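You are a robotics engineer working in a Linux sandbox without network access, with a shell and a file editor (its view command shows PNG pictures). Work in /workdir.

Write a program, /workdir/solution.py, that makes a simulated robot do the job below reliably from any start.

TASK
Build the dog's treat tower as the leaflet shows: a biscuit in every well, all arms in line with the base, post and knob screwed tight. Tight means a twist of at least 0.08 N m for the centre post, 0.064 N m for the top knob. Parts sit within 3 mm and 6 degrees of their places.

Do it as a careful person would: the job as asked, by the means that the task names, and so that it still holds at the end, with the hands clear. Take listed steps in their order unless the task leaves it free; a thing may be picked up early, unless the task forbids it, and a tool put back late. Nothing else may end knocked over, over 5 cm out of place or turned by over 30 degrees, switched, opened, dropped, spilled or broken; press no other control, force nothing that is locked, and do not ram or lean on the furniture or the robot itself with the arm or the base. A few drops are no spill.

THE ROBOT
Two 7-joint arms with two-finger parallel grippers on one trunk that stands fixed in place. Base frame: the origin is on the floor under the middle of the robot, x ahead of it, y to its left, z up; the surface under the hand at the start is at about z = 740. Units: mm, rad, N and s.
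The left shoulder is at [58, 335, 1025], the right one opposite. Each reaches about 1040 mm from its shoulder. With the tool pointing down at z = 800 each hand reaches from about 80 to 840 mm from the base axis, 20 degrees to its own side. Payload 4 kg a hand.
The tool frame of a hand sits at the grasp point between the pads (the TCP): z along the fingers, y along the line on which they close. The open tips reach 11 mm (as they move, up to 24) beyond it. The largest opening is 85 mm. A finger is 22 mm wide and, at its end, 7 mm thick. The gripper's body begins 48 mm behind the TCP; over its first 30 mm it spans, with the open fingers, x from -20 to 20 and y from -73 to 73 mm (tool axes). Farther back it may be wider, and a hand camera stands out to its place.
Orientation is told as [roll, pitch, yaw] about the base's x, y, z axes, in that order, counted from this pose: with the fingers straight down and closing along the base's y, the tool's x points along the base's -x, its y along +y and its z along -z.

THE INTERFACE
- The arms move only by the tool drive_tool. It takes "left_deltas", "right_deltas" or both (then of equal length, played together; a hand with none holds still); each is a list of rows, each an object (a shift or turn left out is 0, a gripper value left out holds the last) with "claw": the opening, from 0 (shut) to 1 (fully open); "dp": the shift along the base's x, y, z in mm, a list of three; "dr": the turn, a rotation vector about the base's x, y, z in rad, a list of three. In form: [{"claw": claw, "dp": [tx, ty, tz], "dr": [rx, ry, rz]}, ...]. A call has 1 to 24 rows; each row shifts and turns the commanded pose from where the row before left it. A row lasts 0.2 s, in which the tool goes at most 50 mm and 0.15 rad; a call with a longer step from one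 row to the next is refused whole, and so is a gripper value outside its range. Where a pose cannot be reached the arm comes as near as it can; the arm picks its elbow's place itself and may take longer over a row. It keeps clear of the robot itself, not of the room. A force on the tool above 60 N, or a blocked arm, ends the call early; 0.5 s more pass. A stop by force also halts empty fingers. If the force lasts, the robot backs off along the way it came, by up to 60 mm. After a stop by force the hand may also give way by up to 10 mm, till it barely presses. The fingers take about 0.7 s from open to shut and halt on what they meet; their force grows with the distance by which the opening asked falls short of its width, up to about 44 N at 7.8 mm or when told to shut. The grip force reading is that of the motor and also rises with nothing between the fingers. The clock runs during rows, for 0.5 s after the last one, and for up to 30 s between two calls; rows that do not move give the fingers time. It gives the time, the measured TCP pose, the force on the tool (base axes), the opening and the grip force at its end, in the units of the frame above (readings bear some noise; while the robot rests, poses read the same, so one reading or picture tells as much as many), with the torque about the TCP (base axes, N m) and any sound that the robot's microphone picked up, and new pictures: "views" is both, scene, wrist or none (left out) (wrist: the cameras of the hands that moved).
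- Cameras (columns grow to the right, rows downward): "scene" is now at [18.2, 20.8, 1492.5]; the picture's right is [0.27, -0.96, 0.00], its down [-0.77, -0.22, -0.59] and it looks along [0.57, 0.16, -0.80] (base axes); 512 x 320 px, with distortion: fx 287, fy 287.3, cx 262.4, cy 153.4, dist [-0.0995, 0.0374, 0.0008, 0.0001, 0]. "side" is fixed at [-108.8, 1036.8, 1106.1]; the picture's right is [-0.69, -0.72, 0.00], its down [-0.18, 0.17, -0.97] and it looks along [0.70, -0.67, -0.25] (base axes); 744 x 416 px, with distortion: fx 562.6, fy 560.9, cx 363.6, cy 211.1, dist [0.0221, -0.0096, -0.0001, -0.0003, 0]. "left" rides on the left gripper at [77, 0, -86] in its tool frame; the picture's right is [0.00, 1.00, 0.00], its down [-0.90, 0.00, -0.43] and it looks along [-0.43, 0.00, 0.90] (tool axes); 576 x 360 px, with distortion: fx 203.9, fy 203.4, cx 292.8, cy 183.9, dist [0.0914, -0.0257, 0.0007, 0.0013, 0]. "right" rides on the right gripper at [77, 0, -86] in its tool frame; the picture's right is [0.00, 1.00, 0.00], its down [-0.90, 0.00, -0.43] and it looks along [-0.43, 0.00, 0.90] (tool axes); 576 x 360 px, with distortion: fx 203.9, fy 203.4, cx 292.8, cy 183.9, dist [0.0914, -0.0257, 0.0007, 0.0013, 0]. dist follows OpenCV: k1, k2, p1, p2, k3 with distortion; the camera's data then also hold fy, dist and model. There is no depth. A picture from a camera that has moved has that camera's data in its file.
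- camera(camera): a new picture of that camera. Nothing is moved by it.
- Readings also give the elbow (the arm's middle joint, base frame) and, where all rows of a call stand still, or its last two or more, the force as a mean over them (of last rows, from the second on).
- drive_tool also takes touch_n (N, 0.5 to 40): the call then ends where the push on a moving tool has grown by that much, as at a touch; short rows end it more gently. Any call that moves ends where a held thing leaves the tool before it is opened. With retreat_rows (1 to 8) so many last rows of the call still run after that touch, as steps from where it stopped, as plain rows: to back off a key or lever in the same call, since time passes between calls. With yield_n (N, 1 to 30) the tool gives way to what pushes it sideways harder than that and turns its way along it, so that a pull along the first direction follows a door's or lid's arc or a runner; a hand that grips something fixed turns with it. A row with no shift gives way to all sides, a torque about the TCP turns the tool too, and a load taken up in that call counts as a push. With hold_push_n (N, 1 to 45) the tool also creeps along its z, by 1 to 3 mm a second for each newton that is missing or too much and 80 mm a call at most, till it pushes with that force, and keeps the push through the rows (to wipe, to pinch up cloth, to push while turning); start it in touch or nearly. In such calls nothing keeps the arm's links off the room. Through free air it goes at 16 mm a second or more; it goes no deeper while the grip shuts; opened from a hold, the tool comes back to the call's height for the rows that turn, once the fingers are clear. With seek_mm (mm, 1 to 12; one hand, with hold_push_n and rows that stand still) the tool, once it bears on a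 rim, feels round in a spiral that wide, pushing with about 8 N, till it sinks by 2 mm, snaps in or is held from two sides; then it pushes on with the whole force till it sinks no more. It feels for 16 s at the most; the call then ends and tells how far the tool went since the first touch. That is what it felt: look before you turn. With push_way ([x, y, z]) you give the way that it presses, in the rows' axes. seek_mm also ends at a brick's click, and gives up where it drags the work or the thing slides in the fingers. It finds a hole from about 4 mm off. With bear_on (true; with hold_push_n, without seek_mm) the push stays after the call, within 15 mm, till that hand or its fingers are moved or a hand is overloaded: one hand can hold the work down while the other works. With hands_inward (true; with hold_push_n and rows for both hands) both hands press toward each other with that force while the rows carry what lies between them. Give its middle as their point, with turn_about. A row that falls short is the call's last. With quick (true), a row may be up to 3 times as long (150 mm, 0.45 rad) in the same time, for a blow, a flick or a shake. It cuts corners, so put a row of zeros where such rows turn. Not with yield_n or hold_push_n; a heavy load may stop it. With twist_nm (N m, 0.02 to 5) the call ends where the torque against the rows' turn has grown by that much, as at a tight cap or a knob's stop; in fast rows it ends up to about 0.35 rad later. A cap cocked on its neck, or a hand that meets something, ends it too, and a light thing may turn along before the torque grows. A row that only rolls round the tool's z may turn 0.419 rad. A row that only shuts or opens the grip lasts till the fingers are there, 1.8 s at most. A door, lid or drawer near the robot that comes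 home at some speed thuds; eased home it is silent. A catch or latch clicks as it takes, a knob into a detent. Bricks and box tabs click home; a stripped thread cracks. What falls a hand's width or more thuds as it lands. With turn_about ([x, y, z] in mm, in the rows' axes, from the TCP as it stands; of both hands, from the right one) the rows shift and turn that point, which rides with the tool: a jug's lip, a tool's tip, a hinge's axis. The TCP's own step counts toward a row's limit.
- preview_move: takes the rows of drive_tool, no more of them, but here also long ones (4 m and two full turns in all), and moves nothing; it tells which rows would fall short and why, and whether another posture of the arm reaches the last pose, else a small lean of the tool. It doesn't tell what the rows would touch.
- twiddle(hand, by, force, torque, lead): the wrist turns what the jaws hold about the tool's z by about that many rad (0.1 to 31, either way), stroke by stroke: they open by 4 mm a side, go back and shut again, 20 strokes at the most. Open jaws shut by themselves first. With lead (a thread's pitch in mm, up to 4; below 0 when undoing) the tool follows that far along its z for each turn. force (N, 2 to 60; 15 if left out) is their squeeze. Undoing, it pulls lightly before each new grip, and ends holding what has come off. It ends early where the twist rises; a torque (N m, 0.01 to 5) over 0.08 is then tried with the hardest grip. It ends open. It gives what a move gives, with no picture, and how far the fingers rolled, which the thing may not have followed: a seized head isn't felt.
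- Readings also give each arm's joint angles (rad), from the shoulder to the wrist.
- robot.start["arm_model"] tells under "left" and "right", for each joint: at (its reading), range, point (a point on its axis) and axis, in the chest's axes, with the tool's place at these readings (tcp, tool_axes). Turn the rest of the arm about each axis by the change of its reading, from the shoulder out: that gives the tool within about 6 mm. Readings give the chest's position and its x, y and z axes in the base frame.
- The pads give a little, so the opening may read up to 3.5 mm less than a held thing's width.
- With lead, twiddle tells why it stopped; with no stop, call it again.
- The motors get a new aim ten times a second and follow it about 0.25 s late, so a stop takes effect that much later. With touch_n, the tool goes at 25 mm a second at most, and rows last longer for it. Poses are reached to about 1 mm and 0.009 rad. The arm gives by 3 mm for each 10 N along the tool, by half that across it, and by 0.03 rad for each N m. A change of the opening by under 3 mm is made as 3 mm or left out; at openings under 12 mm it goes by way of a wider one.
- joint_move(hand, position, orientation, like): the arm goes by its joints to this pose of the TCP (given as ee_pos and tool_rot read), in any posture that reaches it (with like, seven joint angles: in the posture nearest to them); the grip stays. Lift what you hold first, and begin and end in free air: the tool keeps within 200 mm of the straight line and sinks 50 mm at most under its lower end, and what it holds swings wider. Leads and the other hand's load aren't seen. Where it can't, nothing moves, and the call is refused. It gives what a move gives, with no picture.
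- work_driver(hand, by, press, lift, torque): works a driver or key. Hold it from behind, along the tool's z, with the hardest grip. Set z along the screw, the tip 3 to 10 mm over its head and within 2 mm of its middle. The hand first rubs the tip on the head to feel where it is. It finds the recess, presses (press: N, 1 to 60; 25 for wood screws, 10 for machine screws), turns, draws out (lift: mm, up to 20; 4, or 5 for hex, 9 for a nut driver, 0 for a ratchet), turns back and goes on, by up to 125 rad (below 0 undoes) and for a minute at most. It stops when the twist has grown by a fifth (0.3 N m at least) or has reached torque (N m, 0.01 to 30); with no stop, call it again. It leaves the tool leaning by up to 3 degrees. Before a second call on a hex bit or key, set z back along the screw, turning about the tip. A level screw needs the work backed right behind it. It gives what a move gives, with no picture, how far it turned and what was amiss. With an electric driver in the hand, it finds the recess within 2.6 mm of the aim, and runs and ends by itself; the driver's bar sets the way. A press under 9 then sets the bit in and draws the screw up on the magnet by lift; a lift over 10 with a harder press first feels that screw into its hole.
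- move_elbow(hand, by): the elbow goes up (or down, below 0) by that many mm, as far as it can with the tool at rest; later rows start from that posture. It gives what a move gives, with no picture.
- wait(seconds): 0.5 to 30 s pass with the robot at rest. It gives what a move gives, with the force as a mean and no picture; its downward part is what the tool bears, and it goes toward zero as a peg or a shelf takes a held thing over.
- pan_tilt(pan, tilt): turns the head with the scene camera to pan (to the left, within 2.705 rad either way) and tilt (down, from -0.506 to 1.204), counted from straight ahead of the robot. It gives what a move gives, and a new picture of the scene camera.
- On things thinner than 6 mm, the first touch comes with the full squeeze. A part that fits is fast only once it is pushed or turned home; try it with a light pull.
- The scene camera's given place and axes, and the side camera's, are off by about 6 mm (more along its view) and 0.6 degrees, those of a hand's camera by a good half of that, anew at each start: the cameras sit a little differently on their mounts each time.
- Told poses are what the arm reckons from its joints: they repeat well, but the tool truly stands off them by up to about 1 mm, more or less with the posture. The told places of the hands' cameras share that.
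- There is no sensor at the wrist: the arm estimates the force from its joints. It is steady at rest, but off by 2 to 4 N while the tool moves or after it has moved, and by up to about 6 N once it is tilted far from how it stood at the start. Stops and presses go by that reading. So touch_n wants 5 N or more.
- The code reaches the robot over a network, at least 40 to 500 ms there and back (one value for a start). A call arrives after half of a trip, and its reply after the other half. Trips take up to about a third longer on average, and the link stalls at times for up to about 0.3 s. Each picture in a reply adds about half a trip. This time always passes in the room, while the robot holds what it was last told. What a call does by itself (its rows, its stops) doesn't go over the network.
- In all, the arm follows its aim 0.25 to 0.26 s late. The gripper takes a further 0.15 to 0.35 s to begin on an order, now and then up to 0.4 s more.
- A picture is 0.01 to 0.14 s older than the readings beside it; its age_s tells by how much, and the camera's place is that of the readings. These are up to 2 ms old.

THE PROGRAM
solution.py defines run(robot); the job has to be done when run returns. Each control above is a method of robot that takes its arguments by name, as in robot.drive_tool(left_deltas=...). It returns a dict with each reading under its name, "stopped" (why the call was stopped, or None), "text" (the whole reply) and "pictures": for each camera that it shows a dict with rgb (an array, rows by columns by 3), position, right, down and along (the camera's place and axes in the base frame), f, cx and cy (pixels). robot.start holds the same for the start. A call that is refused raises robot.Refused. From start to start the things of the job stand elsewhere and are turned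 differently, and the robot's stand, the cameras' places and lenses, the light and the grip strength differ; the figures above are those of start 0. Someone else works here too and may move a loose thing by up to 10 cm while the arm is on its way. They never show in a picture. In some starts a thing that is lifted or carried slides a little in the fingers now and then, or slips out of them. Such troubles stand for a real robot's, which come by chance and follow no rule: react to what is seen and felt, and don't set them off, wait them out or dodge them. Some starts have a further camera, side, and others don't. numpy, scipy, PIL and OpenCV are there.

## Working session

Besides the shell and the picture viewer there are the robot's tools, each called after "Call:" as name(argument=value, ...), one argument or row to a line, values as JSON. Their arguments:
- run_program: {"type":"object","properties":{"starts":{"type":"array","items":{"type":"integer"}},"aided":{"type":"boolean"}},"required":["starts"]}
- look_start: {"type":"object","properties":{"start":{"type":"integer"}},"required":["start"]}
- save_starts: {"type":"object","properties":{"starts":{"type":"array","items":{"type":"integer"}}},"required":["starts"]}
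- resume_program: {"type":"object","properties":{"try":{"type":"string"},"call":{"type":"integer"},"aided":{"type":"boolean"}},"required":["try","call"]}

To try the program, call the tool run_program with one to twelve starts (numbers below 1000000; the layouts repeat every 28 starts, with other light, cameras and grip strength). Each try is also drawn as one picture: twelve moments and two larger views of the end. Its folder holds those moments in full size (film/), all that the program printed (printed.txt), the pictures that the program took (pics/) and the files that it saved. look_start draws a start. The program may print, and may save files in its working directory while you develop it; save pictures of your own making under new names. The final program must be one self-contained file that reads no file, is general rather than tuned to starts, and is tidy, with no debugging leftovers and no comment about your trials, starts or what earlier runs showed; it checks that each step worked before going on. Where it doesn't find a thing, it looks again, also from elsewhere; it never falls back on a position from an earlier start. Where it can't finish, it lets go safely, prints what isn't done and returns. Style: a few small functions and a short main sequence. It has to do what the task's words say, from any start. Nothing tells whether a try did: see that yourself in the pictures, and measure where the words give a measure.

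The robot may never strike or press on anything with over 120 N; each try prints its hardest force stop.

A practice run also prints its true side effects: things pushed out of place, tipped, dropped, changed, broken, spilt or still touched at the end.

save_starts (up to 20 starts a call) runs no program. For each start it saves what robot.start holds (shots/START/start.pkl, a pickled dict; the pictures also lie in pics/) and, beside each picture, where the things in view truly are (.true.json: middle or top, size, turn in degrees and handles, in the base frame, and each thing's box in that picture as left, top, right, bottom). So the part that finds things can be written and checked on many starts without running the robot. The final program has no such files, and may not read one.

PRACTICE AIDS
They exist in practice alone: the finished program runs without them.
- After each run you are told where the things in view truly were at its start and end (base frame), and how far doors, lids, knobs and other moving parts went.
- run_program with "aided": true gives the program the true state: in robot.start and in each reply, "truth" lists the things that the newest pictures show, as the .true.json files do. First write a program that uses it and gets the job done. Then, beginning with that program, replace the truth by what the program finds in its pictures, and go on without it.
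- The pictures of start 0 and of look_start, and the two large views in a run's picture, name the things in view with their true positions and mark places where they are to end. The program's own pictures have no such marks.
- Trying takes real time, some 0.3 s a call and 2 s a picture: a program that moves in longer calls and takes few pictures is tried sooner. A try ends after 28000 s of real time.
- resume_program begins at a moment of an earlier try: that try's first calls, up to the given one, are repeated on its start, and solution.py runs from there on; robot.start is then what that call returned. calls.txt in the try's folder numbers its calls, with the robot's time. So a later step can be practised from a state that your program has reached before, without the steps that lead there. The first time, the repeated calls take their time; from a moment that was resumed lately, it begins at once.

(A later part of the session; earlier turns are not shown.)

Call:
run_program(
  starts=[200,201,202,203,204,205,206,207,208,209,210,211],
  aided=false,
)

```text
start 200: the program ran to its end; ended at 984 s after 604 calls; force stops 0; side effects: none; picture: runs/037_start200/film.png
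truly, at the start (base frame, mm): puzzle base middle [643.0, 93.0, 755.0], turned -89.0 degrees; blue tier middle [677.0, 585.0, 750.0], turned -36.0 degrees; round biscuit middle [565.0, -93.0, 750.0], turned -113.0 degrees; round biscuit middle [544.0, -144.0, 750.0], turned -96.0 degrees; round biscuit middle [522.0, -196.0, 750.0], turned -79.0 degrees; yellow tier middle [566.0, 308.0, 750.0], turned -89.0 degrees; round biscuit middle [602.0, -108.0, 750.0], turned -73.0 degrees; round biscuit middle [580.0, -160.0, 750.0], turned -56.0 degrees; round biscuit middle [559.0, -211.0, 750.0], turned -39.0 degrees; red tier middle [785.0, 333.0, 750.0], turned -61.0 degrees; round biscuit middle [639.0, -124.0, 750.0], turned -33.0 degrees; round biscuit middle [617.0, -176.0, 750.0], turned -16.0 degrees; round biscuit middle [595.0, -227.0, 750.0], turned 1.0 degrees; green cover middle [798.0, -185.0, 746.0], turned 74.0 degrees; spacer ring middle [681.0, -472.0, 745.0], turned 164.0 degrees; centre post middle [770.0, -350.0, 795.0], turned -115.0 degrees
truly, at the end (base frame, mm): puzzle base middle [584.0, 70.0, 755.0], turned -93.0 degrees; blue tier middle [583.0, 70.0, 780.0], turned -92.0 degrees; round biscuit middle [634.0, 68.0, 782.0], turned -104.0 degrees; round biscuit middle [537.0, 130.0, 802.0], turned -11.0 degrees; round biscuit middle [531.0, 17.0, 802.0], turned -17.0 degrees; yellow tier middle [583.0, 70.0, 800.0], turned -93.0 degrees; round biscuit middle [536.0, 130.0, 782.0], turned 62.0 degrees; round biscuit middle [633.0, 69.0, 802.0], turned -14.0 degrees; round biscuit middle [532.0, 17.0, 822.0], turned 1.0 degrees; red tier middle [583.0, 71.0, 820.0], turned -93.0 degrees; round biscuit middle [532.0, 17.0, 782.0], turned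 1.0 degrees; round biscuit middle [536.0, 130.0, 822.0], turned 83.0 degrees; round biscuit middle [633.0, 67.0, 822.0], turned 30.0 degrees; green cover middle [558.0, 57.0, 836.0], turned 147.0 degrees; spacer ring middle [566.0, 71.0, 847.0], turned -153.0 degrees; centre post middle [566.0, 71.0, 813.0], turned -80.0 degrees
putting on the biscuit: the biscuit is not where it was
The tower is built.

start 201: the program ran to its end; ended at 856 s after 597 calls; force stops 0; side effects: none; picture: runs/037_start201/film.png
truly, at the start (base frame, mm): puzzle base middle [545.0, 14.0, 755.0], turned 177.0 degrees; blue tier middle [567.0, 468.0, 750.0], turned -8.0 degrees; round biscuit middle [495.0, -149.0, 750.0], turned -94.0 degrees; round biscuit middle [491.0, -205.0, 750.0], turned -77.0 degrees; round biscuit middle [487.0, -260.0, 750.0], turned -60.0 degrees; yellow tier middle [527.0, 214.0, 750.0], turned -95.0 degrees; round biscuit middle [535.0, -151.0, 750.0], turned -54.0 degrees; round biscuit middle [531.0, -207.0, 750.0], turned -37.0 degrees; round biscuit middle [527.0, -263.0, 750.0], turned -20.0 degrees; red tier middle [739.0, 223.0, 750.0], turned 78.0 degrees; round biscuit middle [575.0, -154.0, 750.0], turned -14.0 degrees; round biscuit middle [571.0, -210.0, 750.0], turned 3.0 degrees; round biscuit middle [567.0, -266.0, 750.0], turned 20.0 degrees; green cover middle [743.0, -212.0, 746.0], turned -109.0 degrees; spacer ring middle [579.0, -444.0, 745.0], turned 148.0 degrees; centre post middle [709.0, -391.0, 795.0], turned -122.0 degrees
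truly, at the end (base frame, mm): puzzle base middle [543.0, 11.0, 755.0], turned 170.0 degrees; blue tier middle [562.0, 35.0, 780.0], turned -69.0 degrees; round biscuit middle [496.0, 70.0, 782.0], turned -158.0 degrees; round biscuit middle [608.0, 53.0, 802.0], turned -35.0 degrees; round biscuit middle [537.0, -36.0, 822.0], turned 26.0 degrees; yellow tier middle [562.0, 35.0, 800.0], turned -68.0 degrees; round biscuit middle [609.0, 54.0, 822.0], turned -23.0 degrees; round biscuit middle [495.0, 70.0, 802.0], turned -124.0 degrees; round biscuit middle [495.0, 70.0, 822.0], turned -71.0 degrees; red tier middle [533.0, 39.0, 820.0], turned 52.0 degrees; round biscuit middle [609.0, 53.0, 782.0], turned -35.0 degrees; round biscuit middle [537.0, -36.0, 782.0], turned 114.0 degrees; round biscuit middle [537.0, -36.0, 802.0], turned 106.0 degrees; green cover middle [562.0, 35.0, 836.0], turned -68.0 degrees; spacer ring middle [546.0, 29.0, 847.0], turned -167.0 degrees; centre post middle [546.0, 29.0, 813.0], turned -88.0 degrees
putting on the biscuit: the biscuit is not where it was
The tower is built.

start 202: the program ran to its end; ended at 832 s after 591 calls; force stops 0; side effects: none; picture: runs/037_start202/film.png
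truly, at the start (base frame, mm): puzzle base middle [658.0, 23.0, 755.0], turned -92.0 degrees; blue tier middle [680.0, 502.0, 750.0], turned 22.0 degrees; round biscuit middle [471.0, -158.0, 750.0], turned -96.0 degrees; round biscuit middle [464.0, -214.0, 750.0], turned -79.0 degrees; round biscuit middle [458.0, -269.0, 750.0], turned -62.0 degrees; yellow tier middle [531.0, 256.0, 750.0], turned -88.0 degrees; round biscuit middle [510.0, -162.0, 750.0], turned -56.0 degrees; round biscuit middle [504.0, -218.0, 750.0], turned -39.0 degrees; round biscuit middle [498.0, -274.0, 750.0], turned -22.0 degrees; red tier middle [730.0, 276.0, 750.0], turned -18.0 degrees; round biscuit middle [550.0, -167.0, 750.0], turned -16.0 degrees; round biscuit middle [544.0, -223.0, 750.0], turned 1.0 degrees; round biscuit middle [538.0, -278.0, 750.0], turned 18.0 degrees; green cover middle [741.0, -191.0, 746.0], turned 4.0 degrees; spacer ring middle [476.0, -370.0, 745.0], turned -179.0 degrees; centre post middle [675.0, -346.0, 795.0], turned -75.0 degrees
truly, at the end (base frame, mm): puzzle base middle [595.0, 79.0, 755.0], turned -94.0 degrees; blue tier middle [594.0, 79.0, 780.0], turned -94.0 degrees; round biscuit middle [542.0, 25.0, 782.0], turned -74.0 degrees; round biscuit middle [540.0, 24.0, 802.0], turned -17.0 degrees; round biscuit middle [643.0, 76.0, 822.0], turned -38.0 degrees; yellow tier middle [594.0, 79.0, 800.0], turned -93.0 degrees; round biscuit middle [547.0, 139.0, 782.0], turned 37.0 degrees; round biscuit middle [548.0, 138.0, 802.0], turned 75.0 degrees; round biscuit middle [541.0, 25.0, 822.0], turned -7.0 degrees; red tier middle [594.0, 79.0, 820.0], turned -93.0 degrees; round biscuit middle [643.0, 77.0, 782.0], turned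 -27.0 degrees; round biscuit middle [644.0, 76.0, 802.0], turned -14.0 degrees; round biscuit middle [547.0, 139.0, 822.0], turned 140.0 degrees; green cover middle [570.0, 94.0, 836.0], turned 27.0 degrees; spacer ring middle [577.0, 80.0, 847.0], turned -90.0 degrees; centre post middle [577.0, 80.0, 813.0], turned -42.0 degrees
measuring the base: the pictures of the base do not agree
The tower is built.

start 203: the program ran to its end; ended at 846 s after 591 calls; force stops 0; side effects: none; picture: runs/037_start203/film.png
truly, at the start (base frame, mm): puzzle base middle [681.0, 31.0, 755.0], turned -88.0 degrees; blue tier middle [764.0, 516.0, 750.0], turned -129.0 degrees; round biscuit middle [526.0, -140.0, 750.0], turned -89.0 degrees; round biscuit middle [526.0, -196.0, 750.0], turned -72.0 degrees; round biscuit middle [527.0, -252.0, 750.0], turned -55.0 degrees; yellow tier middle [569.0, 252.0, 750.0], turned -93.0 degrees; round biscuit middle [566.0, -139.0, 750.0], turned -49.0 degrees; round biscuit middle [566.0, -195.0, 750.0], turned -32.0 degrees; round biscuit middle [567.0, -251.0, 750.0], turned -15.0 degrees; red tier middle [767.0, 263.0, 750.0], turned 86.0 degrees; round biscuit middle [606.0, -139.0, 750.0], turned -9.0 degrees; round biscuit middle [606.0, -195.0, 750.0], turned 8.0 degrees; round biscuit middle [607.0, -251.0, 750.0], turned 25.0 degrees; green cover middle [771.0, -185.0, 746.0], turned -80.0 degrees; spacer ring middle [548.0, -343.0, 745.0], turned -77.0 degrees; centre post middle [805.0, -351.0, 795.0], turned -100.0 degrees
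truly, at the end (base frame, mm): puzzle base middle [603.0, 23.0, 755.0], turned -109.0 degrees; blue tier middle [574.0, 18.0, 780.0], turned 132.0 degrees; round biscuit middle [649.0, 7.0, 782.0], turned -131.0 degrees; round biscuit middle [650.0, 8.0, 802.0], turned -97.0 degrees; round biscuit middle [537.0, -15.0, 822.0], turned -45.0 degrees; yellow tier middle [602.0, 24.0, 800.0], turned -108.0 degrees; round biscuit middle [572.0, 93.0, 782.0], turned 30.0 degrees; round biscuit middle [572.0, 93.0, 802.0], turned 54.0 degrees; round biscuit middle [571.0, 94.0, 822.0], turned 69.0 degrees; red tier middle [582.0, 45.0, 820.0], turned 13.0 degrees; round biscuit middle [537.0, -15.0, 782.0], turned -14.0 degrees; round biscuit middle [537.0, -17.0, 802.0], turned 33.0 degrees; round biscuit middle [648.0, 9.0, 822.0], turned -5.0 degrees; green cover middle [601.0, 24.0, 836.0], turned -107.0 degrees; spacer ring middle [585.0, 29.0, 847.0], turned -61.0 degrees; centre post middle [586.0, 28.0, 813.0], turned -73.0 degrees
putting on the spacer ring: the spacer ring is not where it was
The tower is built.

start 204: the program ran to its end; ended at 1061 s after 567 calls; force stops 0; side effects: none; picture: runs/037_start204/film.png
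truly, at the start (base frame, mm): puzzle base middle [500.0, 82.0, 755.0], turned 180.0 degrees; blue tier middle [696.0, 568.0, 750.0], turned 67.0 degrees; round biscuit middle [426.0, -168.0, 750.0], turned -77.0 degrees; round biscuit middle [439.0, -222.0, 750.0], turned -60.0 degrees; round biscuit middle [452.0, -277.0, 750.0], turned -43.0 degrees; yellow tier middle [443.0, 401.0, 750.0], turned 90.0 degrees; round biscuit middle [465.0, -158.0, 750.0], turned -37.0 degrees; round biscuit middle [478.0, -213.0, 750.0], turned -20.0 degrees; round biscuit middle [491.0, -267.0, 750.0], turned -3.0 degrees; red tier middle [645.0, 312.0, 750.0], turned -120.0 degrees; round biscuit middle [504.0, -149.0, 750.0], turned 3.0 degrees; round biscuit middle [517.0, -204.0, 750.0], turned 20.0 degrees; round biscuit middle [530.0, -258.0, 750.0], turned 37.0 degrees; green cover middle [679.0, -170.0, 746.0], turned -91.0 degrees; spacer ring middle [407.0, -389.0, 745.0], turned -138.0 degrees; centre post middle [725.0, -317.0, 795.0], turned -74.0 degrees
truly, at the end (base frame, mm): puzzle base middle [497.0, 83.0, 755.0], turned 170.0 degrees; blue tier middle [488.0, 111.0, 780.0], turned 50.0 degrees; round biscuit middle [490.0, 36.0, 782.0], turned -20.0 degrees; round biscuit middle [490.0, 36.0, 802.0], turned 18.0 degrees; round biscuit middle [491.0, 35.0, 822.0], turned -2.0 degrees; yellow tier middle [516.0, 107.0, 800.0], turned -69.0 degrees; round biscuit middle [449.0, 143.0, 782.0], turned -112.0 degrees; round biscuit middle [449.0, 142.0, 802.0], turned -72.0 degrees; round biscuit middle [448.0, 142.0, 822.0], turned -61.0 degrees; red tier middle [498.0, 84.0, 820.0], turned 172.0 degrees; round biscuit middle [562.0, 125.0, 782.0], turned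 2.0 degrees; round biscuit middle [562.0, 125.0, 802.0], turned 26.0 degrees; round biscuit middle [561.0, 126.0, 822.0], turned 36.0 degrees; green cover middle [516.0, 107.0, 836.0], turned -67.0 degrees; spacer ring middle [500.0, 101.0, 847.0], turned 4.0 degrees; centre post middle [500.0, 100.0, 813.0], turned -41.0 degrees
The tower is built.

start 205: the program ran to its end; ended at 902 s after 584 calls; force stops 0; side effects: none; picture: runs/037_start205/film.png
truly, at the start (base frame, mm): puzzle base middle [743.0, 126.0, 755.0], turned 179.0 degrees; blue tier middle [592.0, 590.0, 750.0], turned 43.0 degrees; round biscuit middle [521.0, -57.0, 750.0], turned -83.0 degrees; round biscuit middle [528.0, -113.0, 750.0], turned -66.0 degrees; round biscuit middle [535.0, -169.0, 750.0], turned -49.0 degrees; yellow tier middle [566.0, 330.0, 750.0], turned -83.0 degrees; round biscuit middle [561.0, -52.0, 750.0], turned -43.0 degrees; round biscuit middle [568.0, -108.0, 750.0], turned -26.0 degrees; round biscuit middle [574.0, -164.0, 750.0], turned -9.0 degrees; red tier middle [783.0, 343.0, 750.0], turned -174.0 degrees; round biscuit middle [600.0, -47.0, 750.0], turned -3.0 degrees; round biscuit middle [607.0, -103.0, 750.0], turned 14.0 degrees; round biscuit middle [614.0, -159.0, 750.0], turned 31.0 degrees; green cover middle [786.0, -127.0, 746.0], turned -70.0 degrees; spacer ring middle [846.0, -281.0, 745.0], turned 104.0 degrees; centre post middle [704.0, -295.0, 795.0], turned -96.0 degrees
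truly, at the end (base frame, mm): puzzle base middle [564.0, 88.0, 755.0], turned 149.0 degrees; blue tier middle [590.0, 103.0, 780.0], turned -90.0 degrees; round biscuit middle [539.0, 45.0, 782.0], turned -63.0 degrees; round biscuit middle [541.0, 46.0, 802.0], turned -54.0 degrees; round biscuit middle [541.0, 47.0, 822.0], turned -31.0 degrees; yellow tier middle [590.0, 103.0, 800.0], turned -90.0 degrees; round biscuit middle [541.0, 161.0, 782.0], turned 47.0 degrees; round biscuit middle [540.0, 160.0, 802.0], turned 69.0 degrees; round biscuit middle [539.0, 161.0, 822.0], turned 92.0 degrees; red tier middle [565.0, 88.0, 820.0], turned 151.0 degrees; round biscuit middle [639.0, 103.0, 782.0], turned -19.0 degrees; round biscuit middle [639.0, 104.0, 802.0], turned -12.0 degrees; round biscuit middle [639.0, 103.0, 822.0], turned 11.0 degrees; green cover middle [565.0, 117.0, 836.0], turned 31.0 degrees; spacer ring middle [573.0, 103.0, 847.0], turned 137.0 degrees; centre post middle [573.0, 103.0, 813.0], turned -68.0 degrees
The tower is built.

start 206: the program ran to its end; ended at 1010 s after 617 calls; force stops 0; side effects: none; picture: runs/037_start206/film.png
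truly, at the start (base frame, mm): puzzle base middle [582.0, 9.0, 755.0], turned 114.0 degrees; blue tier middle [729.0, 516.0, 750.0], turned -4.0 degrees; round biscuit middle [577.0, -210.0, 750.0], turned -104.0 degrees; round biscuit middle [564.0, -264.0, 750.0], turned -87.0 degrees; round biscuit middle [551.0, -319.0, 750.0], turned -70.0 degrees; yellow tier middle [577.0, 288.0, 750.0], turned 7.0 degrees; round biscuit middle [616.0, -219.0, 750.0], turned -64.0 degrees; round biscuit middle [603.0, -274.0, 750.0], turned -47.0 degrees; round biscuit middle [590.0, -328.0, 750.0], turned -30.0 degrees; red tier middle [795.0, 253.0, 750.0], turned -102.0 degrees; round biscuit middle [655.0, -229.0, 750.0], turned -24.0 degrees; round biscuit middle [642.0, -283.0, 750.0], turned -7.0 degrees; round biscuit middle [629.0, -337.0, 750.0], turned 10.0 degrees; green cover middle [821.0, -156.0, 746.0], turned 91.0 degrees; spacer ring middle [547.0, -482.0, 745.0], turned -108.0 degrees; centre post middle [747.0, -395.0, 795.0], turned -91.0 degrees
truly, at the end (base frame, mm): puzzle base middle [580.0, 11.0, 755.0], turned 108.0 degrees; blue tier middle [601.0, 33.0, 780.0], turned -11.0 degrees; round biscuit middle [610.0, 83.0, 782.0], turned -39.0 degrees; round biscuit middle [609.0, 82.0, 802.0], turned -15.0 degrees; round biscuit middle [608.0, 83.0, 822.0], turned 8.0 degrees; yellow tier middle [600.0, 34.0, 800.0], turned -10.0 degrees; round biscuit middle [536.0, -4.0, 782.0], turned -60.0 degrees; round biscuit middle [537.0, -5.0, 802.0], turned -20.0 degrees; round biscuit middle [536.0, -5.0, 822.0], turned -21.0 degrees; red tier middle [610.0, 7.0, 820.0], turned -130.0 degrees; round biscuit middle [648.0, -26.0, 782.0], turned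 -63.0 degrees; round biscuit middle [649.0, -25.0, 802.0], turned -51.0 degrees; round biscuit middle [649.0, -24.0, 822.0], turned -41.0 degrees; green cover middle [582.0, 11.0, 836.0], turned 110.0 degrees; spacer ring middle [597.0, 18.0, 847.0], turned -62.0 degrees; centre post middle [597.0, 17.0, 813.0], turned -58.0 degrees
putting on the green cover: the green cover has left the fingers
The tower is built.

start 207: the program ran to its end; ended at 979 s after 614 calls; force stops 0; side effects: none; picture: runs/037_start207/film.png
truly, at the start (base frame, mm): puzzle base middle [591.0, 157.0, 755.0], turned -76.0 degrees; blue tier middle [696.0, 645.0, 750.0], turned -152.0 degrees; round biscuit middle [480.0, -19.0, 750.0], turned -90.0 degrees; round biscuit middle [480.0, -75.0, 750.0], turned -73.0 degrees; round biscuit middle [480.0, -131.0, 750.0], turned -56.0 degrees; yellow tier middle [528.0, 412.0, 750.0], turned -89.0 degrees; round biscuit middle [520.0, -19.0, 750.0], turned -50.0 degrees; round biscuit middle [520.0, -75.0, 750.0], turned -33.0 degrees; round biscuit middle [520.0, -131.0, 750.0], turned -16.0 degrees; red tier middle [739.0, 402.0, 750.0], turned -27.0 degrees; round biscuit middle [560.0, -19.0, 750.0], turned -10.0 degrees; round biscuit middle [560.0, -75.0, 750.0], turned 7.0 degrees; round biscuit middle [560.0, -131.0, 750.0], turned 24.0 degrees; green cover middle [696.0, -58.0, 746.0], turned 1.0 degrees; spacer ring middle [543.0, -266.0, 745.0], turned 129.0 degrees; centre post middle [820.0, -225.0, 795.0], turned -118.0 degrees
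truly, at the end (base frame, mm): puzzle base middle [536.0, 129.0, 755.0], turned -106.0 degrees; blue tier middle [507.0, 123.0, 780.0], turned 134.0 degrees; round biscuit middle [582.0, 117.0, 782.0], turned -156.0 degrees; round biscuit middle [583.0, 116.0, 802.0], turned -118.0 degrees; round biscuit middle [583.0, 117.0, 822.0], turned -95.0 degrees; yellow tier middle [507.0, 123.0, 800.0], turned 134.0 degrees; round biscuit middle [502.0, 199.0, 782.0], turned 76.0 degrees; round biscuit middle [504.0, 199.0, 802.0], turned 37.0 degrees; round biscuit middle [503.0, 199.0, 822.0], turned 66.0 degrees; red tier middle [535.0, 130.0, 820.0], turned -106.0 degrees; round biscuit middle [471.0, 89.0, 782.0], turned 3.0 degrees; round biscuit middle [472.0, 89.0, 802.0], turned 32.0 degrees; round biscuit middle [472.0, 88.0, 822.0], turned 55.0 degrees; green cover middle [515.0, 151.0, 836.0], turned 14.0 degrees; spacer ring middle [519.0, 135.0, 847.0], turned -162.0 degrees; centre post middle [519.0, 134.0, 813.0], turned -86.0 degrees
putting on the biscuit: the biscuit is not where it was
The tower is built.

start 208: the program ran to its end; ended at 891 s after 647 calls; force stops 0; side effects: none; picture: runs/037_start208/film.png
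truly, at the start (base frame, mm): puzzle base middle [542.0, 0.0, 755.0], turned 142.0 degrees; blue tier middle [770.0, 421.0, 750.0], turned -159.0 degrees; round biscuit middle [475.0, -233.0, 750.0], turned -80.0 degrees; round biscuit middle [485.0, -288.0, 750.0], turned -63.0 degrees; round biscuit middle [495.0, -343.0, 750.0], turned -46.0 degrees; yellow tier middle [500.0, 336.0, 750.0], turned -7.0 degrees; round biscuit middle [514.0, -226.0, 750.0], turned -40.0 degrees; round biscuit middle [524.0, -281.0, 750.0], turned -23.0 degrees; round biscuit middle [534.0, -336.0, 750.0], turned -6.0 degrees; red tier middle [775.0, 200.0, 750.0], turned -83.0 degrees; round biscuit middle [554.0, -218.0, 750.0], turned 0.0 degrees; round biscuit middle [564.0, -273.0, 750.0], turned 17.0 degrees; round biscuit middle [574.0, -329.0, 750.0], turned 34.0 degrees; green cover middle [749.0, -253.0, 746.0], turned 104.0 degrees; spacer ring middle [896.0, -293.0, 745.0], turned 69.0 degrees; centre post middle [668.0, -455.0, 795.0], turned -90.0 degrees
truly, at the end (base frame, mm): puzzle base middle [540.0, 0.0, 755.0], turned 132.0 degrees; blue tier middle [542.0, 1.0, 780.0], turned 133.0 degrees; round biscuit middle [537.0, 76.0, 802.0], turned -80.0 degrees; round biscuit middle [617.0, -6.0, 802.0], turned -72.0 degrees; round biscuit middle [617.0, -7.0, 822.0], turned -61.0 degrees; yellow tier middle [569.0, 7.0, 800.0], turned -106.0 degrees; round biscuit middle [504.0, -34.0, 782.0], turned -13.0 degrees; round biscuit middle [506.0, -34.0, 802.0], turned 27.0 degrees; round biscuit middle [505.0, -34.0, 822.0], turned 31.0 degrees; red tier middle [569.0, 7.0, 820.0], turned -106.0 degrees; round biscuit middle [538.0, 76.0, 782.0], turned 93.0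 degrees; round biscuit middle [618.0, -6.0, 782.0], turned -18.0 degrees; round biscuit middle [536.0, 76.0, 822.0], turned 138.0 degrees; green cover middle [541.0, 0.0, 836.0], turned 134.0 degrees; spacer ring middle [553.0, 11.0, 847.0], turned 100.0 degrees; centre post middle [553.0, 12.0, 813.0], turned -64.0 degrees
putting on the biscuit: the biscuit is not where it was
The tower is built.

start 209: the program ran to its end; ended at 942 s after 575 calls; force stops 0; side effects: none; picture: runs/037_start209/film.png
truly, at the start (base frame, mm): puzzle base middle [703.0, 130.0, 755.0], turned -90.0 degrees; blue tier middle [662.0, 603.0, 750.0], turned -100.0 degrees; round biscuit middle [544.0, -75.0, 750.0], turned -75.0 degrees; round biscuit middle [559.0, -129.0, 750.0], turned -58.0 degrees; round biscuit middle [574.0, -183.0, 750.0], turned -41.0 degrees; yellow tier middle [555.0, 368.0, 750.0], turned -89.0 degrees; round biscuit middle [583.0, -65.0, 750.0], turned -35.0 degrees; round biscuit middle [598.0, -119.0, 750.0], turned -18.0 degrees; round biscuit middle [612.0, -173.0, 750.0], turned -1.0 degrees; red tier middle [793.0, 363.0, 750.0], turned -47.0 degrees; round biscuit middle [622.0, -54.0, 750.0], turned 5.0 degrees; round biscuit middle [636.0, -108.0, 750.0], turned 22.0 degrees; round biscuit middle [651.0, -162.0, 750.0], turned 39.0 degrees; green cover middle [809.0, -96.0, 746.0], turned 102.0 degrees; spacer ring middle [772.0, -244.0, 745.0], turned -101.0 degrees; centre post middle [867.0, -269.0, 795.0], turned -108.0 degrees
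truly, at the end (base frame, mm): puzzle base middle [585.0, 86.0, 755.0], turned -98.0 degrees; blue tier middle [557.0, 76.0, 780.0], turned 143.0 degrees; round biscuit middle [528.0, 37.0, 782.0], turned -47.0 degrees; round biscuit middle [528.0, 36.0, 802.0], turned -16.0 degrees; round biscuit middle [528.0, 35.0, 822.0], turned -2.0 degrees; yellow tier middle [557.0, 75.0, 800.0], turned 143.0 degrees; round biscuit middle [541.0, 150.0, 782.0], turned 58.0 degrees; round biscuit middle [542.0, 150.0, 802.0], turned 75.0 degrees; round biscuit middle [541.0, 150.0, 822.0], turned 98.0 degrees; red tier middle [583.0, 87.0, 820.0], turned -97.0 degrees; round biscuit middle [633.0, 81.0, 782.0], turned -28.0 degrees; round biscuit middle [634.0, 81.0, 802.0], turned 3.0 degrees; round biscuit middle [633.0, 81.0, 822.0], turned 4.0 degrees; green cover middle [557.0, 75.0, 836.0], turned 143.0 degrees; spacer ring middle [568.0, 88.0, 847.0], turned -73.0 degrees; centre post middle [567.0, 89.0, 813.0], turned -80.0 degrees
The tower is built.

start 210: the program ran to its end; ended at 944 s after 592 calls; force stops 0; side effects: none; picture: runs/037_start210/film.png
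truly, at the start (base frame, mm): puzzle base middle [618.0, 118.0, 755.0], turned -138.0 degrees; blue tier middle [741.0, 592.0, 750.0], turned -54.0 degrees; round biscuit middle [565.0, -81.0, 750.0], turned -88.0 degrees; round biscuit middle [567.0, -137.0, 750.0], turned -71.0 degrees; round biscuit middle [569.0, -193.0, 750.0], turned -54.0 degrees; yellow tier middle [626.0, 373.0, 750.0], turned -86.0 degrees; round biscuit middle [605.0, -79.0, 750.0], turned -48.0 degrees; round biscuit middle [607.0, -135.0, 750.0], turned -31.0 degrees; round biscuit middle [609.0, -191.0, 750.0], turned -14.0 degrees; red tier middle [858.0, 308.0, 750.0], turned 98.0 degrees; round biscuit middle [645.0, -78.0, 750.0], turned -8.0 degrees; round biscuit middle [647.0, -134.0, 750.0], turned 9.0 degrees; round biscuit middle [649.0, -190.0, 750.0], turned 26.0 degrees; green cover middle [815.0, -117.0, 746.0], turned 176.0 degrees; spacer ring middle [657.0, -296.0, 745.0], turned 101.0 degrees; centre post middle [752.0, -308.0, 795.0], turned -92.0 degrees
truly, at the end (base frame, mm): puzzle base middle [612.0, 75.0, 755.0], turned -174.0 degrees; blue tier middle [623.0, 102.0, 780.0], turned -54.0 degrees; round biscuit middle [618.0, 27.0, 781.0], turned -19.0 degrees; round biscuit middle [618.0, 27.0, 801.0], turned 4.0 degrees; round biscuit middle [549.0, 116.0, 822.0], turned -87.0 degrees; yellow tier middle [623.0, 103.0, 800.0], turned -53.0 degrees; round biscuit middle [662.0, 131.0, 781.0], turned -20.0 degrees; round biscuit middle [663.0, 132.0, 801.0], turned -16.0 degrees; round biscuit middle [618.0, 27.0, 822.0], turned 84.0 degrees; red tier middle [595.0, 99.0, 820.0], turned 67.0 degrees; round biscuit middle [550.0, 118.0, 781.0], turned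 -66.0 degrees; round biscuit middle [550.0, 118.0, 802.0], turned -21.0 degrees; round biscuit middle [664.0, 132.0, 822.0], turned 62.0 degrees; green cover middle [612.0, 76.0, 836.0], turned -173.0 degrees; spacer ring middle [610.0, 92.0, 847.0], turned 132.0 degrees; centre post middle [610.0, 93.0, 813.0], turned -65.0 degrees
putting on the biscuit: the biscuit is not where it was
The tower is built.

start 211: the program ran to its end; ended at 959 s after 616 calls; force stops 0; side effects: none; picture: runs/037_start211/film.png
truly, at the start (base frame, mm): puzzle base middle [639.0, 169.0, 755.0], turned -88.0 degrees; blue tier middle [633.0, 667.0, 750.0], turned -51.0 degrees; round biscuit middle [528.0, -23.0, 750.0], turned -93.0 degrees; round biscuit middle [526.0, -79.0, 750.0], turned -76.0 degrees; round biscuit middle [523.0, -135.0, 750.0], turned -59.0 degrees; yellow tier middle [571.0, 450.0, 750.0], turned -90.0 degrees; round biscuit middle [568.0, -25.0, 750.0], turned -53.0 degrees; round biscuit middle [566.0, -81.0, 750.0], turned -36.0 degrees; round biscuit middle [563.0, -137.0, 750.0], turned -19.0 degrees; red tier middle [776.0, 424.0, 750.0], turned -30.0 degrees; round biscuit middle [608.0, -27.0, 750.0], turned -13.0 degrees; round biscuit middle [606.0, -83.0, 750.0], turned 4.0 degrees; round biscuit middle [603.0, -139.0, 750.0], turned 21.0 degrees; green cover middle [798.0, -36.0, 746.0], turned 178.0 degrees; spacer ring middle [668.0, -258.0, 745.0], turned -145.0 degrees; centre post middle [758.0, -185.0, 795.0], turned -127.0 degrees
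truly, at the end (base frame, mm): puzzle base middle [581.0, 142.0, 755.0], turned -95.0 degrees; blue tier middle [580.0, 143.0, 780.0], turned -94.0 degrees; round biscuit middle [535.0, 204.0, 782.0], turned -7.0 degrees; round biscuit middle [535.0, 203.0, 802.0], turned 15.0 degrees; round biscuit middle [534.0, 203.0, 822.0], turned 22.0 degrees; yellow tier middle [554.0, 130.0, 800.0], turned 146.0 degrees; round biscuit middle [629.0, 139.0, 782.0], turned -55.0 degrees; round biscuit middle [630.0, 138.0, 802.0], turned -57.0 degrees; round biscuit middle [631.0, 138.0, 822.0], turned -43.0 degrees; red tier middle [580.0, 142.0, 820.0], turned -94.0 degrees; round biscuit middle [526.0, 89.0, 782.0], turned 14.0 degrees; round biscuit middle [527.0, 90.0, 802.0], turned 36.0 degrees; round biscuit middle [526.0, 90.0, 822.0], turned 58.0 degrees; green cover middle [580.0, 142.0, 836.0], turned -94.0 degrees; spacer ring middle [564.0, 144.0, 847.0], turned -111.0 degrees; centre post middle [563.0, 144.0, 813.0], turned -104.0 degrees
The tower is built.
```

```bash
cd /workdir && cmp solution.py v/final_037.py && wc -l solution.py && ls runs | tail -15 && ls runs/037_start200 runs/037_start200/film && cat dev/crop.py
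```

```text
1092 solution.py
036_start151
036_start152
036_start162
037_start200
037_start201
037_start202
037_start203
037_start204
037_start205
037_start206
037_start207
037_start208
037_start209
037_start210
037_start211
runs/037_start200:
calls.txt
film
film.png
pics
printed.txt
solution.py

runs/037_start200/film:
00_0s.png
01_41s.png
02_80s.png
03_117s.png
04_163s.png
05_238s.png
06_327s.png
07_450s.png
08_618s.png
09_725s.png
10_850s.png
11_984s.png
import sys,cv2,numpy as np
# crop.py out x0 y0 x1 y1 zoom cols files
out=sys.argv[1]; x0,y0,x1,y1,z,cols=map(int,sys.argv[2:8]); ims=[]
for f in sys.argv[8:]:
    im=cv2.resize(cv2.imread(f)[y0:y1,x0:x1],None,fx=z,fy=z,interpolation=cv2.INTER_CUBIC)
    im=cv2.convertScaleAbs(im,alpha=1.4); cv2.putText(im,f.split('/')[-1][:-4],(4,16),0,.5,(255,255,255),1); ims.append(im)
while len(ims)%cols: ims.append(ims[0]*0)
cv2.imwrite(out,np.vstack([np.hstack(ims[i:i+cols]) for i in range(0,len(ims),cols)]))
```

```bash
cd /workdir && sed -n 1,420p solution.py
```

```text
"""Builds the dog's treat tower with two arms and their hand cameras. Units: mm, rad, N."""
from collections import namedtuple
from contextlib import suppress
from copy import copy

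import cv2
import numpy as np
from scipy.spatial import cKDTree
from scipy.spatial.transform import Rotation

TABLE = 740.0
UP = np.array([0.0, 0.0, 1.0])
THIRD = 2 * np.pi / 3
MOUNT = np.array([76.9, 0.0, -85.8])                # hand camera in the tool frame
MOUNT_AXES = np.array([[0, 1, 0], [-0.9025, 0, -0.4307], [-0.4307, 0, 0.9025]]).T


class Failed(Exception):
    """A step that could not be done."""


# ---------------------------------------------------------------- geometry

def unit(angle):
    return np.array([np.cos(angle), np.sin(angle), 0.0])


def wrap(angle, period=2 * np.pi):
    return (angle + period / 2) % period - period / 2


def gap(a, b):
    """Distance on the table."""
    return np.hypot(a[0] - b[0], a[1] - b[1])


def at_height(point, z):
    return np.array([point[0], point[1], z], float)


def frame(axes, origin):
    pose = np.eye(4)
    pose[:3, :3], pose[:3, 3] = axes, origin
    return pose


def nudge(values):
    """The pose of a shift and a rotation vector."""
    return frame(Rotation.from_rotvec(values[3:6]).as_matrix(), values[:3])


def level_pose(origin, yaw=0.0):
    return nudge([*origin, 0, 0, yaw])


def tool_pose(origin, yaw, tilt, roll=0.0):
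    """A positive tilt raises the camera's side of the hand."""
    return frame(Rotation.from_euler("xyz", [roll, tilt, yaw]).as_matrix() * [-1, 1, -1], origin)


def place_of(pose):
    return pose[:3, 3]


def yaw_of(pose):
    return np.arctan2(pose[1, 0], pose[0, 0])


def slope(pose, yaw):
    """How steeply a part rises along yaw."""
    return -pose[:3, 2] @ unit(yaw)


def transform(pose, points):
    return points @ pose[:3, :3].T + pose[:3, 3]


# ---------------------------------------------------------------- shapes

def rings(*sections, centre=(0, 0, 0)):
    """Points round a convex body that has these (radius, height) sections."""
    circle = np.array([unit(a) for a in np.linspace(0, 2 * np.pi, 40, endpoint=False)])
    return np.vstack([circle * r + UP * z + centre for r, z in sections])


def star(length, radius, height):
    """Three round-ended arms, the first along x."""
    end = (radius, 0), (radius, height)
    return [np.vstack([rings(*end), rings(*end, centre=unit(k * THIRD) * length)]) for k in range(3)]


def box(xs, ys, zs):
    return np.array([[x, y, z] for x in xs for y in ys for z in zs], float)


def finger_reach(opening):
    """How far the fingertips stand beyond the TCP."""
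    return np.sqrt(57 ** 2 - (opening / 2 - 6) ** 2) - 33


def finger_shape(opening):
    """Convex pieces of the pads and their links, in the tool frame."""
    y, tip = opening / 2, finger_reach(opening)
    pad = np.vstack([box((-11, 11), (y, y + 7), (tip,)), box((-11, 11), (y, y + 12), (tip - 38,))])
    link = np.vstack([box((-17, 17), (y + 3, y + 24), (tip - 44,)), box((-20, 20), (14, y + 32), (-78,))])
    return [pad, link, pad * [1, -1, 1], link * [1, -1, 1]]


def hand_points(opening):
    """Points all over the fingers, the gripper's body and the camera, in the tool frame."""
    pieces = finger_shape(opening) + [box((-45, 45), (-45, 45), (-78, -160)), box((45, 102), (-25, 25), (-68, -120))]
    points = [a + t * (b - a) for piece in pieces for a in piece for b in piece for t in (0.25, 0.5, 1)]
    return np.unique(points, axis=0)


def shaft(bottom):
    """The white length of the post from this height above its lower end."""
    return [rings((8, bottom), (8, 89), (7, 90))]


# A part's origin is the middle of its underside; its shape is a list of convex pieces.
Part = namedtuple("Part", "name colour shape height width arm")
BASE = Part("base", "wood", star(72, 36, 30), 30, 72, 72)
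BLUE = Part("blue tier", "blue", star(66, 27, 20), 20, 54, 66)
YELLOW = BLUE._replace(name="yellow tier", colour="yellow")
RED = BLUE._replace(name="red tier", colour="red")
COVER = Part("green cover", "green", star(66, 27, 12), 12, 54, 66)
BISCUIT = Part("biscuit", "biscuit", [rings((11, 0), (12.5, 1.5), (12.5, 12), (11.5, 13))], 13, 26, 0)
RING = Part("spacer ring", "white", [rings((18, 0), (18, 10))], 10, 36, 0)
KNOB = Part("top knob", "orange", [rings((18.5, 0), (20.2, 2.5), (20.2, 17), (17.5, 22), (12, 24))], 24, 42, 0)
POST = Part("centre post", "white", shaft(8), 102, 16, 0)
SHOULDER = POST._replace(colour="grey", shape=[rings((8, -4), (8, -1), (7, 0))])
HOLDER = Part("post holder", "biscuit", [rings((42, 0), (42, 28))], 28, 84, 0)

# Ranges of hue (degrees), saturation and brightness (the table's is 1).
COLOURS = {
    "table": ((-60, 300), (0, 0.36), (0.3, 1.7)),
    "white": ((-60, 300), (0, 0.22), (1.7, 99)),
    "grey": ((-60, 300), (0, 0.28), (0.7, 99)),
    "wood": ((4, 40), (0.17, 0.75), (0.3, 2.6)),
    "biscuit": ((18, 39), (0.38, 0.85), (0.7, 99)),
    "orange": ((8, 45), (0.55, 1), (1.0, 99)),
    "yellow": ((41, 66), (0.42, 1), (0.7, 99)),
    "green": ((85, 160), (0.22, 1), (0.4, 99)),
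    "blue": ((205, 245), (0.48, 1), (0.4, 99)),
    "red": ((-25, 9), (0.48, 1), (0.4, 99)),
}


# ---------------------------------------------------------------- seeing

class View:
    """A hand camera's picture, with the camera's pose and the pixels that nothing hides."""

    def __init__(self, picture, opening, mount_error, table_colour=None):
        self.lens = picture
        told = frame(np.array([picture[k] for k in ("right", "down", "along")]).T, picture["position"])
        self.camera = told @ mount_error
        self.tool = told @ np.linalg.inv(frame(MOUNT_AXES, MOUNT))
        self.rgb = np.asarray(picture["rgb"], np.float32)
        self.free = np.ones(self.rgb.shape[:2], np.float32)
        self.hide(finger_shape(opening), self.tool)
        self.table_colour = self.commonest_colour() if table_colour is None else table_colour
        balanced = cv2.GaussianBlur(self.rgb, (0, 0), 0.7) / self.table_colour * [0.93, 0.97, 1.1]
        self.hsv = cv2.cvtColor(balanced.astype(np.float32), cv2.COLOR_RGB2HSV)
        self.hsv[..., 0] = (self.hsv[..., 0] + 60) % 360 - 60

    def commonest_colour(self):
        """The colour of the bare table, by which the picture's white balance is set."""
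        pixels = self.project(table_grid((690, 30), 220, 6.0, TABLE))
        colours = sample(cv2.blur(self.rgb, (3, 3)), pixels)[sample(self.free, pixels) > 0.9] + 1
        tones = np.log(colours) - 0.8 * np.log(colours).mean(axis=1, keepdims=True)
        alike = cKDTree(tones).query_ball_point(tones, 0.07)
        return np.median(colours[max(alike, key=len)], axis=0)

    def mask(self, colour):
        low, high = np.array(COLOURS[colour]).T
        return np.all((self.hsv >= low) & (self.hsv <= high), axis=2).astype(np.float32)

    def rays(self, points):
        local = transform(np.linalg.inv(self.camera), points)
        return local[..., :2] / np.maximum(local[..., 2:], 5.0)

    def project(self, points):
        x, y = np.moveaxis(self.rays(points), -1, 0)
        k1, k2, p1, p2, _ = self.lens["dist"]
        r = np.minimum(x * x + y * y, 3.0)
        gain = 1 + k1 * r + k2 * r * r
        u = x * gain + 2 * p1 * x * y + p2 * (r + 2 * x * x)
        v = y * gain + 2 * p2 * x * y + p1 * (r + 2 * y * y)
        return np.stack([self.lens["cx"] + self.lens["f"] * u, self.lens["cy"] + self.lens["fy"] * v], -1)

    def contour(self, piece):
        """Points on the outline of a convex piece, and the outline's direction there."""
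        rays = self.rays(piece).astype(np.float32)
        order = cv2.convexHull(rays, returnPoints=False).ravel()
        order = np.append(order, order[0])
        run = np.append(0, np.cumsum(np.linalg.norm(np.diff(rays[order], axis=0), axis=1))) * self.lens["f"]
        marks = np.linspace(0, run[-1], int(np.clip(run[-1] / 2.5, 24, 400)), endpoint=False)
        points, ahead = (np.array([np.interp(m, run, c) for c in piece[order].T]).T for m in (marks, marks + 0.1))
        return points, ahead

    def silhouette(self, shape, pose):
        image = np.zeros(self.free.shape, np.uint8)
        for piece in shape:
            pixels = np.clip(self.project(self.contour(transform(pose, piece))[0]), -9999, 9999)
            cv2.fillPoly(image, [np.round(pixels * 16).astype(np.int32)], 1, shift=4)
        return image

    def hide(self, shape, pose):
        """Leaves out the pixels that this body covers."""
        self.free = self.free * (1 - cv2.dilate(self.silhouette(shape, pose), np.ones((7, 7), np.uint8)))

    def without(self, shape, pose):
        """A copy that leaves them out."""
        view = copy(self)
        view.hide(shape, pose)
        return view

    def plan(self, image, grid):
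        """The image as it lies on a grid of points."""
        return sample(image * self.free, self.project(grid))


def sample(image, pixels):
    return cv2.remap(image, pixels.astype(np.float32), None, cv2.INTER_LINEAR)


def table_grid(centre, half, step, z):
    ticks = np.arange(-half, half + step / 2, step)
    xs, ys = np.meshgrid(centre[0] + ticks, centre[1] + ticks, indexing="ij")
    return np.stack([xs, ys, np.full_like(xs, z)], -1)


def rim_distance(part, offsets, yaw):
    """How far these points, counted from the part's middle, lie outside its footprint."""
    distances = []
    for k in range(3):
        way = unit(yaw + k * THIRD)[:2]
        along = np.clip(offsets[..., :2] @ way, 0, part.arm)
        distances.append(np.linalg.norm(offsets[..., :2] - along[..., None] * way, axis=-1))
    return np.min(distances, axis=0) - part.width / 2


def search(view, part, centre, half, z):
    """Scores and rough poses of the part at height z, the best first, by matching its footprint."""
    step = 4.0 if part.arm else 2.0
    grid = table_grid(centre, half, step, z + part.height / 2)
    seen = view.plan(view.mask(part.colour), grid)
    offsets = table_grid((0, 0), 4 * np.ceil((part.arm + part.width / 2 + 16) / 4), step, 0)
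    yaws, scores = np.arange(0, THIRD if part.arm else 0.01, 0.1), []
    for yaw in yaws:
        rim = rim_distance(part, offsets, yaw)
        bore = rim < -12 if part is RING else np.zeros(rim.shape, bool)
        inside, outside = (rim < -1) & ~bore, (rim > 5) & (rim < 13)
        kernel = inside / inside.sum() - outside / outside.sum() - 0.3 * bore / max(bore.sum(), 1)
        scores.append(cv2.filter2D(seen, -1, kernel.astype(np.float32), borderType=cv2.BORDER_CONSTANT))
    best, matches = np.max(scores, axis=0), []
    while best.max() > 0.4 and len(matches) < 14:
        i, j = np.unravel_index(best.argmax(), best.shape)
        yaw = yaws[np.argmax([score[i, j] for score in scores])]
        matches.append((best[i, j], level_pose(at_height(grid[i, j], z), yaw)))
        best[np.linalg.norm(grid - grid[i, j], axis=-1) < 0.8 * part.width + part.arm] = 0
    return matches


def edges(view, part, pose, mask, span):
    """The part's visible outline: its points, their normals in the picture, where the
    picture has the edge of the part's colour along each, and how clear that edge is."""
    contours = [view.contour(transform(pose, piece)) for piece in part.shape]
    points, ahead = (np.vstack(c) for c in zip(*contours))
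    pixels = view.project(points)
    normals = (view.project(ahead) - pixels)[:, ::-1] * [1, -1]
    normals /= np.linalg.norm(normals, axis=1, keepdims=True) + 1e-9
    clear = view.free * (1 - view.silhouette(part.shape, pose))
    keep = sample(clear, (pixels + 2.5 * normals)[:, None])[:, 0] > 0.9
    if not keep.any():
        return points[keep], normals[keep], pixels[keep], np.zeros(0)
    points, pixels, normals = points[keep], pixels[keep], normals[keep]
    steps = np.arange(-span - 4, span + 4.1, 0.5)
    lines = pixels[:, None] + steps[:, None] * normals[:, None]
    member = cv2.blur(sample(mask, lines), (5, 1))
    colours = cv2.GaussianBlur(sample(view.rgb, lines), (7, 1), 1.2)
    contrast = np.linalg.norm(colours[:, 9:-7] - colours[:, 7:-9], axis=2)
    change = np.clip(member[:, 3:-13] - member[:, 13:-3], 0, 1) * (sample(view.free, lines)[:, 8:-8] > 0.9)
    peak = np.clip((contrast * change ** 2).argmax(axis=1), 1, contrast.shape[1] - 2)
    rows = np.arange(len(peak))
    a, b, c = (contrast[rows, peak + k] for k in (-1, 0, 1))
    shift = steps[8 + peak] + np.clip(0.25 * (c - a) / np.maximum(2 * b - a - c, 1e-3), -0.75, 0.75)
    return points, normals, pixels + shift[:, None] * normals, change[rows, peak] * np.minimum(b / 8, 1)


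def fit(views, parts, start, spread, mount_spread=(0,) * 6):
    """Fits the outlines of parts that share one pose to the pictures. The spreads tell how far
    that pose (in its own axes) and the camera may be off."""
    scale = np.array([*spread, *mount_spread, 0.4])
    values, loose = np.zeros(13), np.flatnonzero(scale)
    pairs = [(view, part, view.mask(part.colour)) for view in views for part in parts]
    cameras = [view.camera for view in views]

    def pose_for(trial):
        for view, camera in zip(views, cameras):
            view.camera = camera @ nudge(trial[6:12])
        return start @ nudge(trial)

    def misses(trial):
        move = pose_for(trial) @ np.linalg.inv(pose)
        return np.concatenate([((found - view.project(transform(move, points))) * normals).sum(axis=1) - trial[12]
                               for (view, _, _), (points, normals, found, _) in zip(pairs, outlines)])

    for span in (12, 12, 8, 5, 3, 2, 2):
        pose = pose_for(values)
        outlines = [edges(view, part, pose, mask, span) for view, part, mask in pairs]
        clarity = np.concatenate([outline[3] for outline in outlines])
        for _ in range(3):
            miss = misses(values)
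            slopes = np.array([(miss - misses(values + 0.01 * scale * np.eye(13)[k])) / 0.01 for k in loose])
            weighted = slopes * clarity / (1 + (miss * 4 / span) ** 2)
            step = np.linalg.solve(weighted @ slopes.T + np.eye(len(loose)),
                                   weighted @ miss - values[loose] / scale[loose])
            values[loose] += step * scale[loose]
    good = np.sum((np.abs(misses(values)) < 1.3) & (clarity > 0.3))
    pose_for(np.zeros(13))
    return Fit(start @ nudge(values), good / max(len(clarity), 20), good, nudge(values[6:12]))


# The pose found, the share and the number of outline points that agree, and the camera's correction.
Fit = namedtuple("Fit", "pose share points mount")
FLAT = (8, 8, 0, 0, 0, 0.1)             # spreads of a part that lies flat,
ASKEW = (4, 3, 4, 0.06, 0.06, 0.04)     # and of a plate that sits askew in the fingers


def fit_loose(views, part, pose, propped=True):
    """Fits a loose part as it lies flat or, if that fits badly, propped on other things."""
    turn = 0.1 * bool(part.arm)
    start = level_pose(at_height(place_of(pose), TABLE), yaw_of(pose)) if part.arm else pose
    flat = fit(views[-1:], [POST._replace(shape=shaft(24)) if part is POST else part], start, (8, 8, 0, 0, 0, turn))
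    if flat.share > 0.7 or part is POST or not propped:
        return flat
    ray = place_of(views[0].camera) - place_of(pose)
    starts = [frame(pose[:3, :3], place_of(pose) + ray * rise / ray[2]) for rise in (0, 14, 28)]
    fits = [fit(views, [part], start, (8, 8, 10, turn, turn, turn)) for start in starts]
    best = max(fits, key=lambda each: each.share)
    return best if best.share > max(flat.share + 0.15, 0.55) and -6 < place_of(best.pose)[2] - TABLE < 125 else flat


def spot(view, part, centre, half, floor):
    """Poses of such parts that lie loose at about this height, the clearest first."""
    rated, least = [], {BISCUIT.name: 1.52, KNOB.name: 1.38}.get(part.name, 1.15)
    for score, pose in search(view, HOLDER if part is POST else part, centre, half, floor):
        found = fit_loose([view], part, pose, propped=bool(part.arm) and part is not BASE)
        if score + found.share > least and 350 < place_of(found.pose)[0] < 990:
            rated.append((score + found.share, found.pose))
    return [pose for _, pose in sorted(rated, key=lambda pair: -pair[0])]


def clutter(view, centre, half):
    """Points on the tops, taken as 30 mm high, of all round the centre that is not bare table."""
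    grid = table_grid(centre, half, 4.0, TABLE + 10)
    return grid[view.plan(1 - view.mask("table"), grid) > 0.5] + UP * 20


# ---------------------------------------------------------------- moving

TRAVEL = 920.0          # TCP height at which a hand and its load clear all parts
UPPER_ARM, FOREARM = 420.0, 314.0
WRIST = 309.4           # from the TCP back to the wrist
FOLD, STRETCH = 265.0, 720.0        # from the shoulder to the wrist, at least and at most
ROLL = 2.6              # how far the last joint may turn either way
USUAL_POSTURE = [0, 0.3, 0, 1.9, 0, 0.8, 0]


class Arm:
    def __init__(self, robot, name, readings):
        self.robot, self.name, self.readings = robot, name, readings
        self.side = 1 if name == "left" else -1
        self.shoulder = np.array(readings["chest position"]) + [58, 335 * self.side, 0]
        self.offset = np.zeros(3)       # from the TCP that the readings tell to the one that the camera tells
        self.mount_error = np.eye(4)
        self.table_colour = None
        self.load = None                # the part in the fingers
        self.hold = None                # its pose in the tool frame
        self.origin = None              # the place, yaw and tilt at which it was taken
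        self.blocked = []               # places and yaws at which the fingers met something
        self.stuck = False              # whether a move has fallen short in the present posture

    def reading(self, key):
        return np.array(self.readings[f"{self.name}_{key}"], float)

    @property
    def place(self):
        return self.reading("ee_pos") + self.offset

    @property
    def tilt(self):
        return self.reading("tool_rot")[1]

    @property
    def yaw(self):
        """The tool's yaw, counted through whole turns by the wrist's joints."""
        rough = self.outward(self.place) - self.side * self.reading("joint angles")[[4, 6]].sum()
        return rough + wrap(self.reading("tool_rot")[2] - rough)

    @property
    def pose(self):
        return tool_pose(self.place, self.yaw, self.tilt, self.reading("tool_rot")[0])

    @property
    def wound(self):
        """Whether the shoulder or the wrist has turned over, which leaves a joint near its end."""
        joints = self.reading("joint angles")
        return self.stuck or any(np.abs(joints[[0, 2, 4]]) > [1.9, 2.3, 2.3 if joints[5] > 0 else 0.8])

    def outward(self, point):
        """The yaw that has the camera on the far side and the last joint in its middle."""
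        return np.arctan2(point[1] - self.shoulder[1], point[0] - self.shoulder[0]) + self.side * np.pi

    def nearest_yaw(self, point, yaw, period=2 * np.pi):
        return self.outward(point) + wrap(yaw - self.outward(point), period)
```

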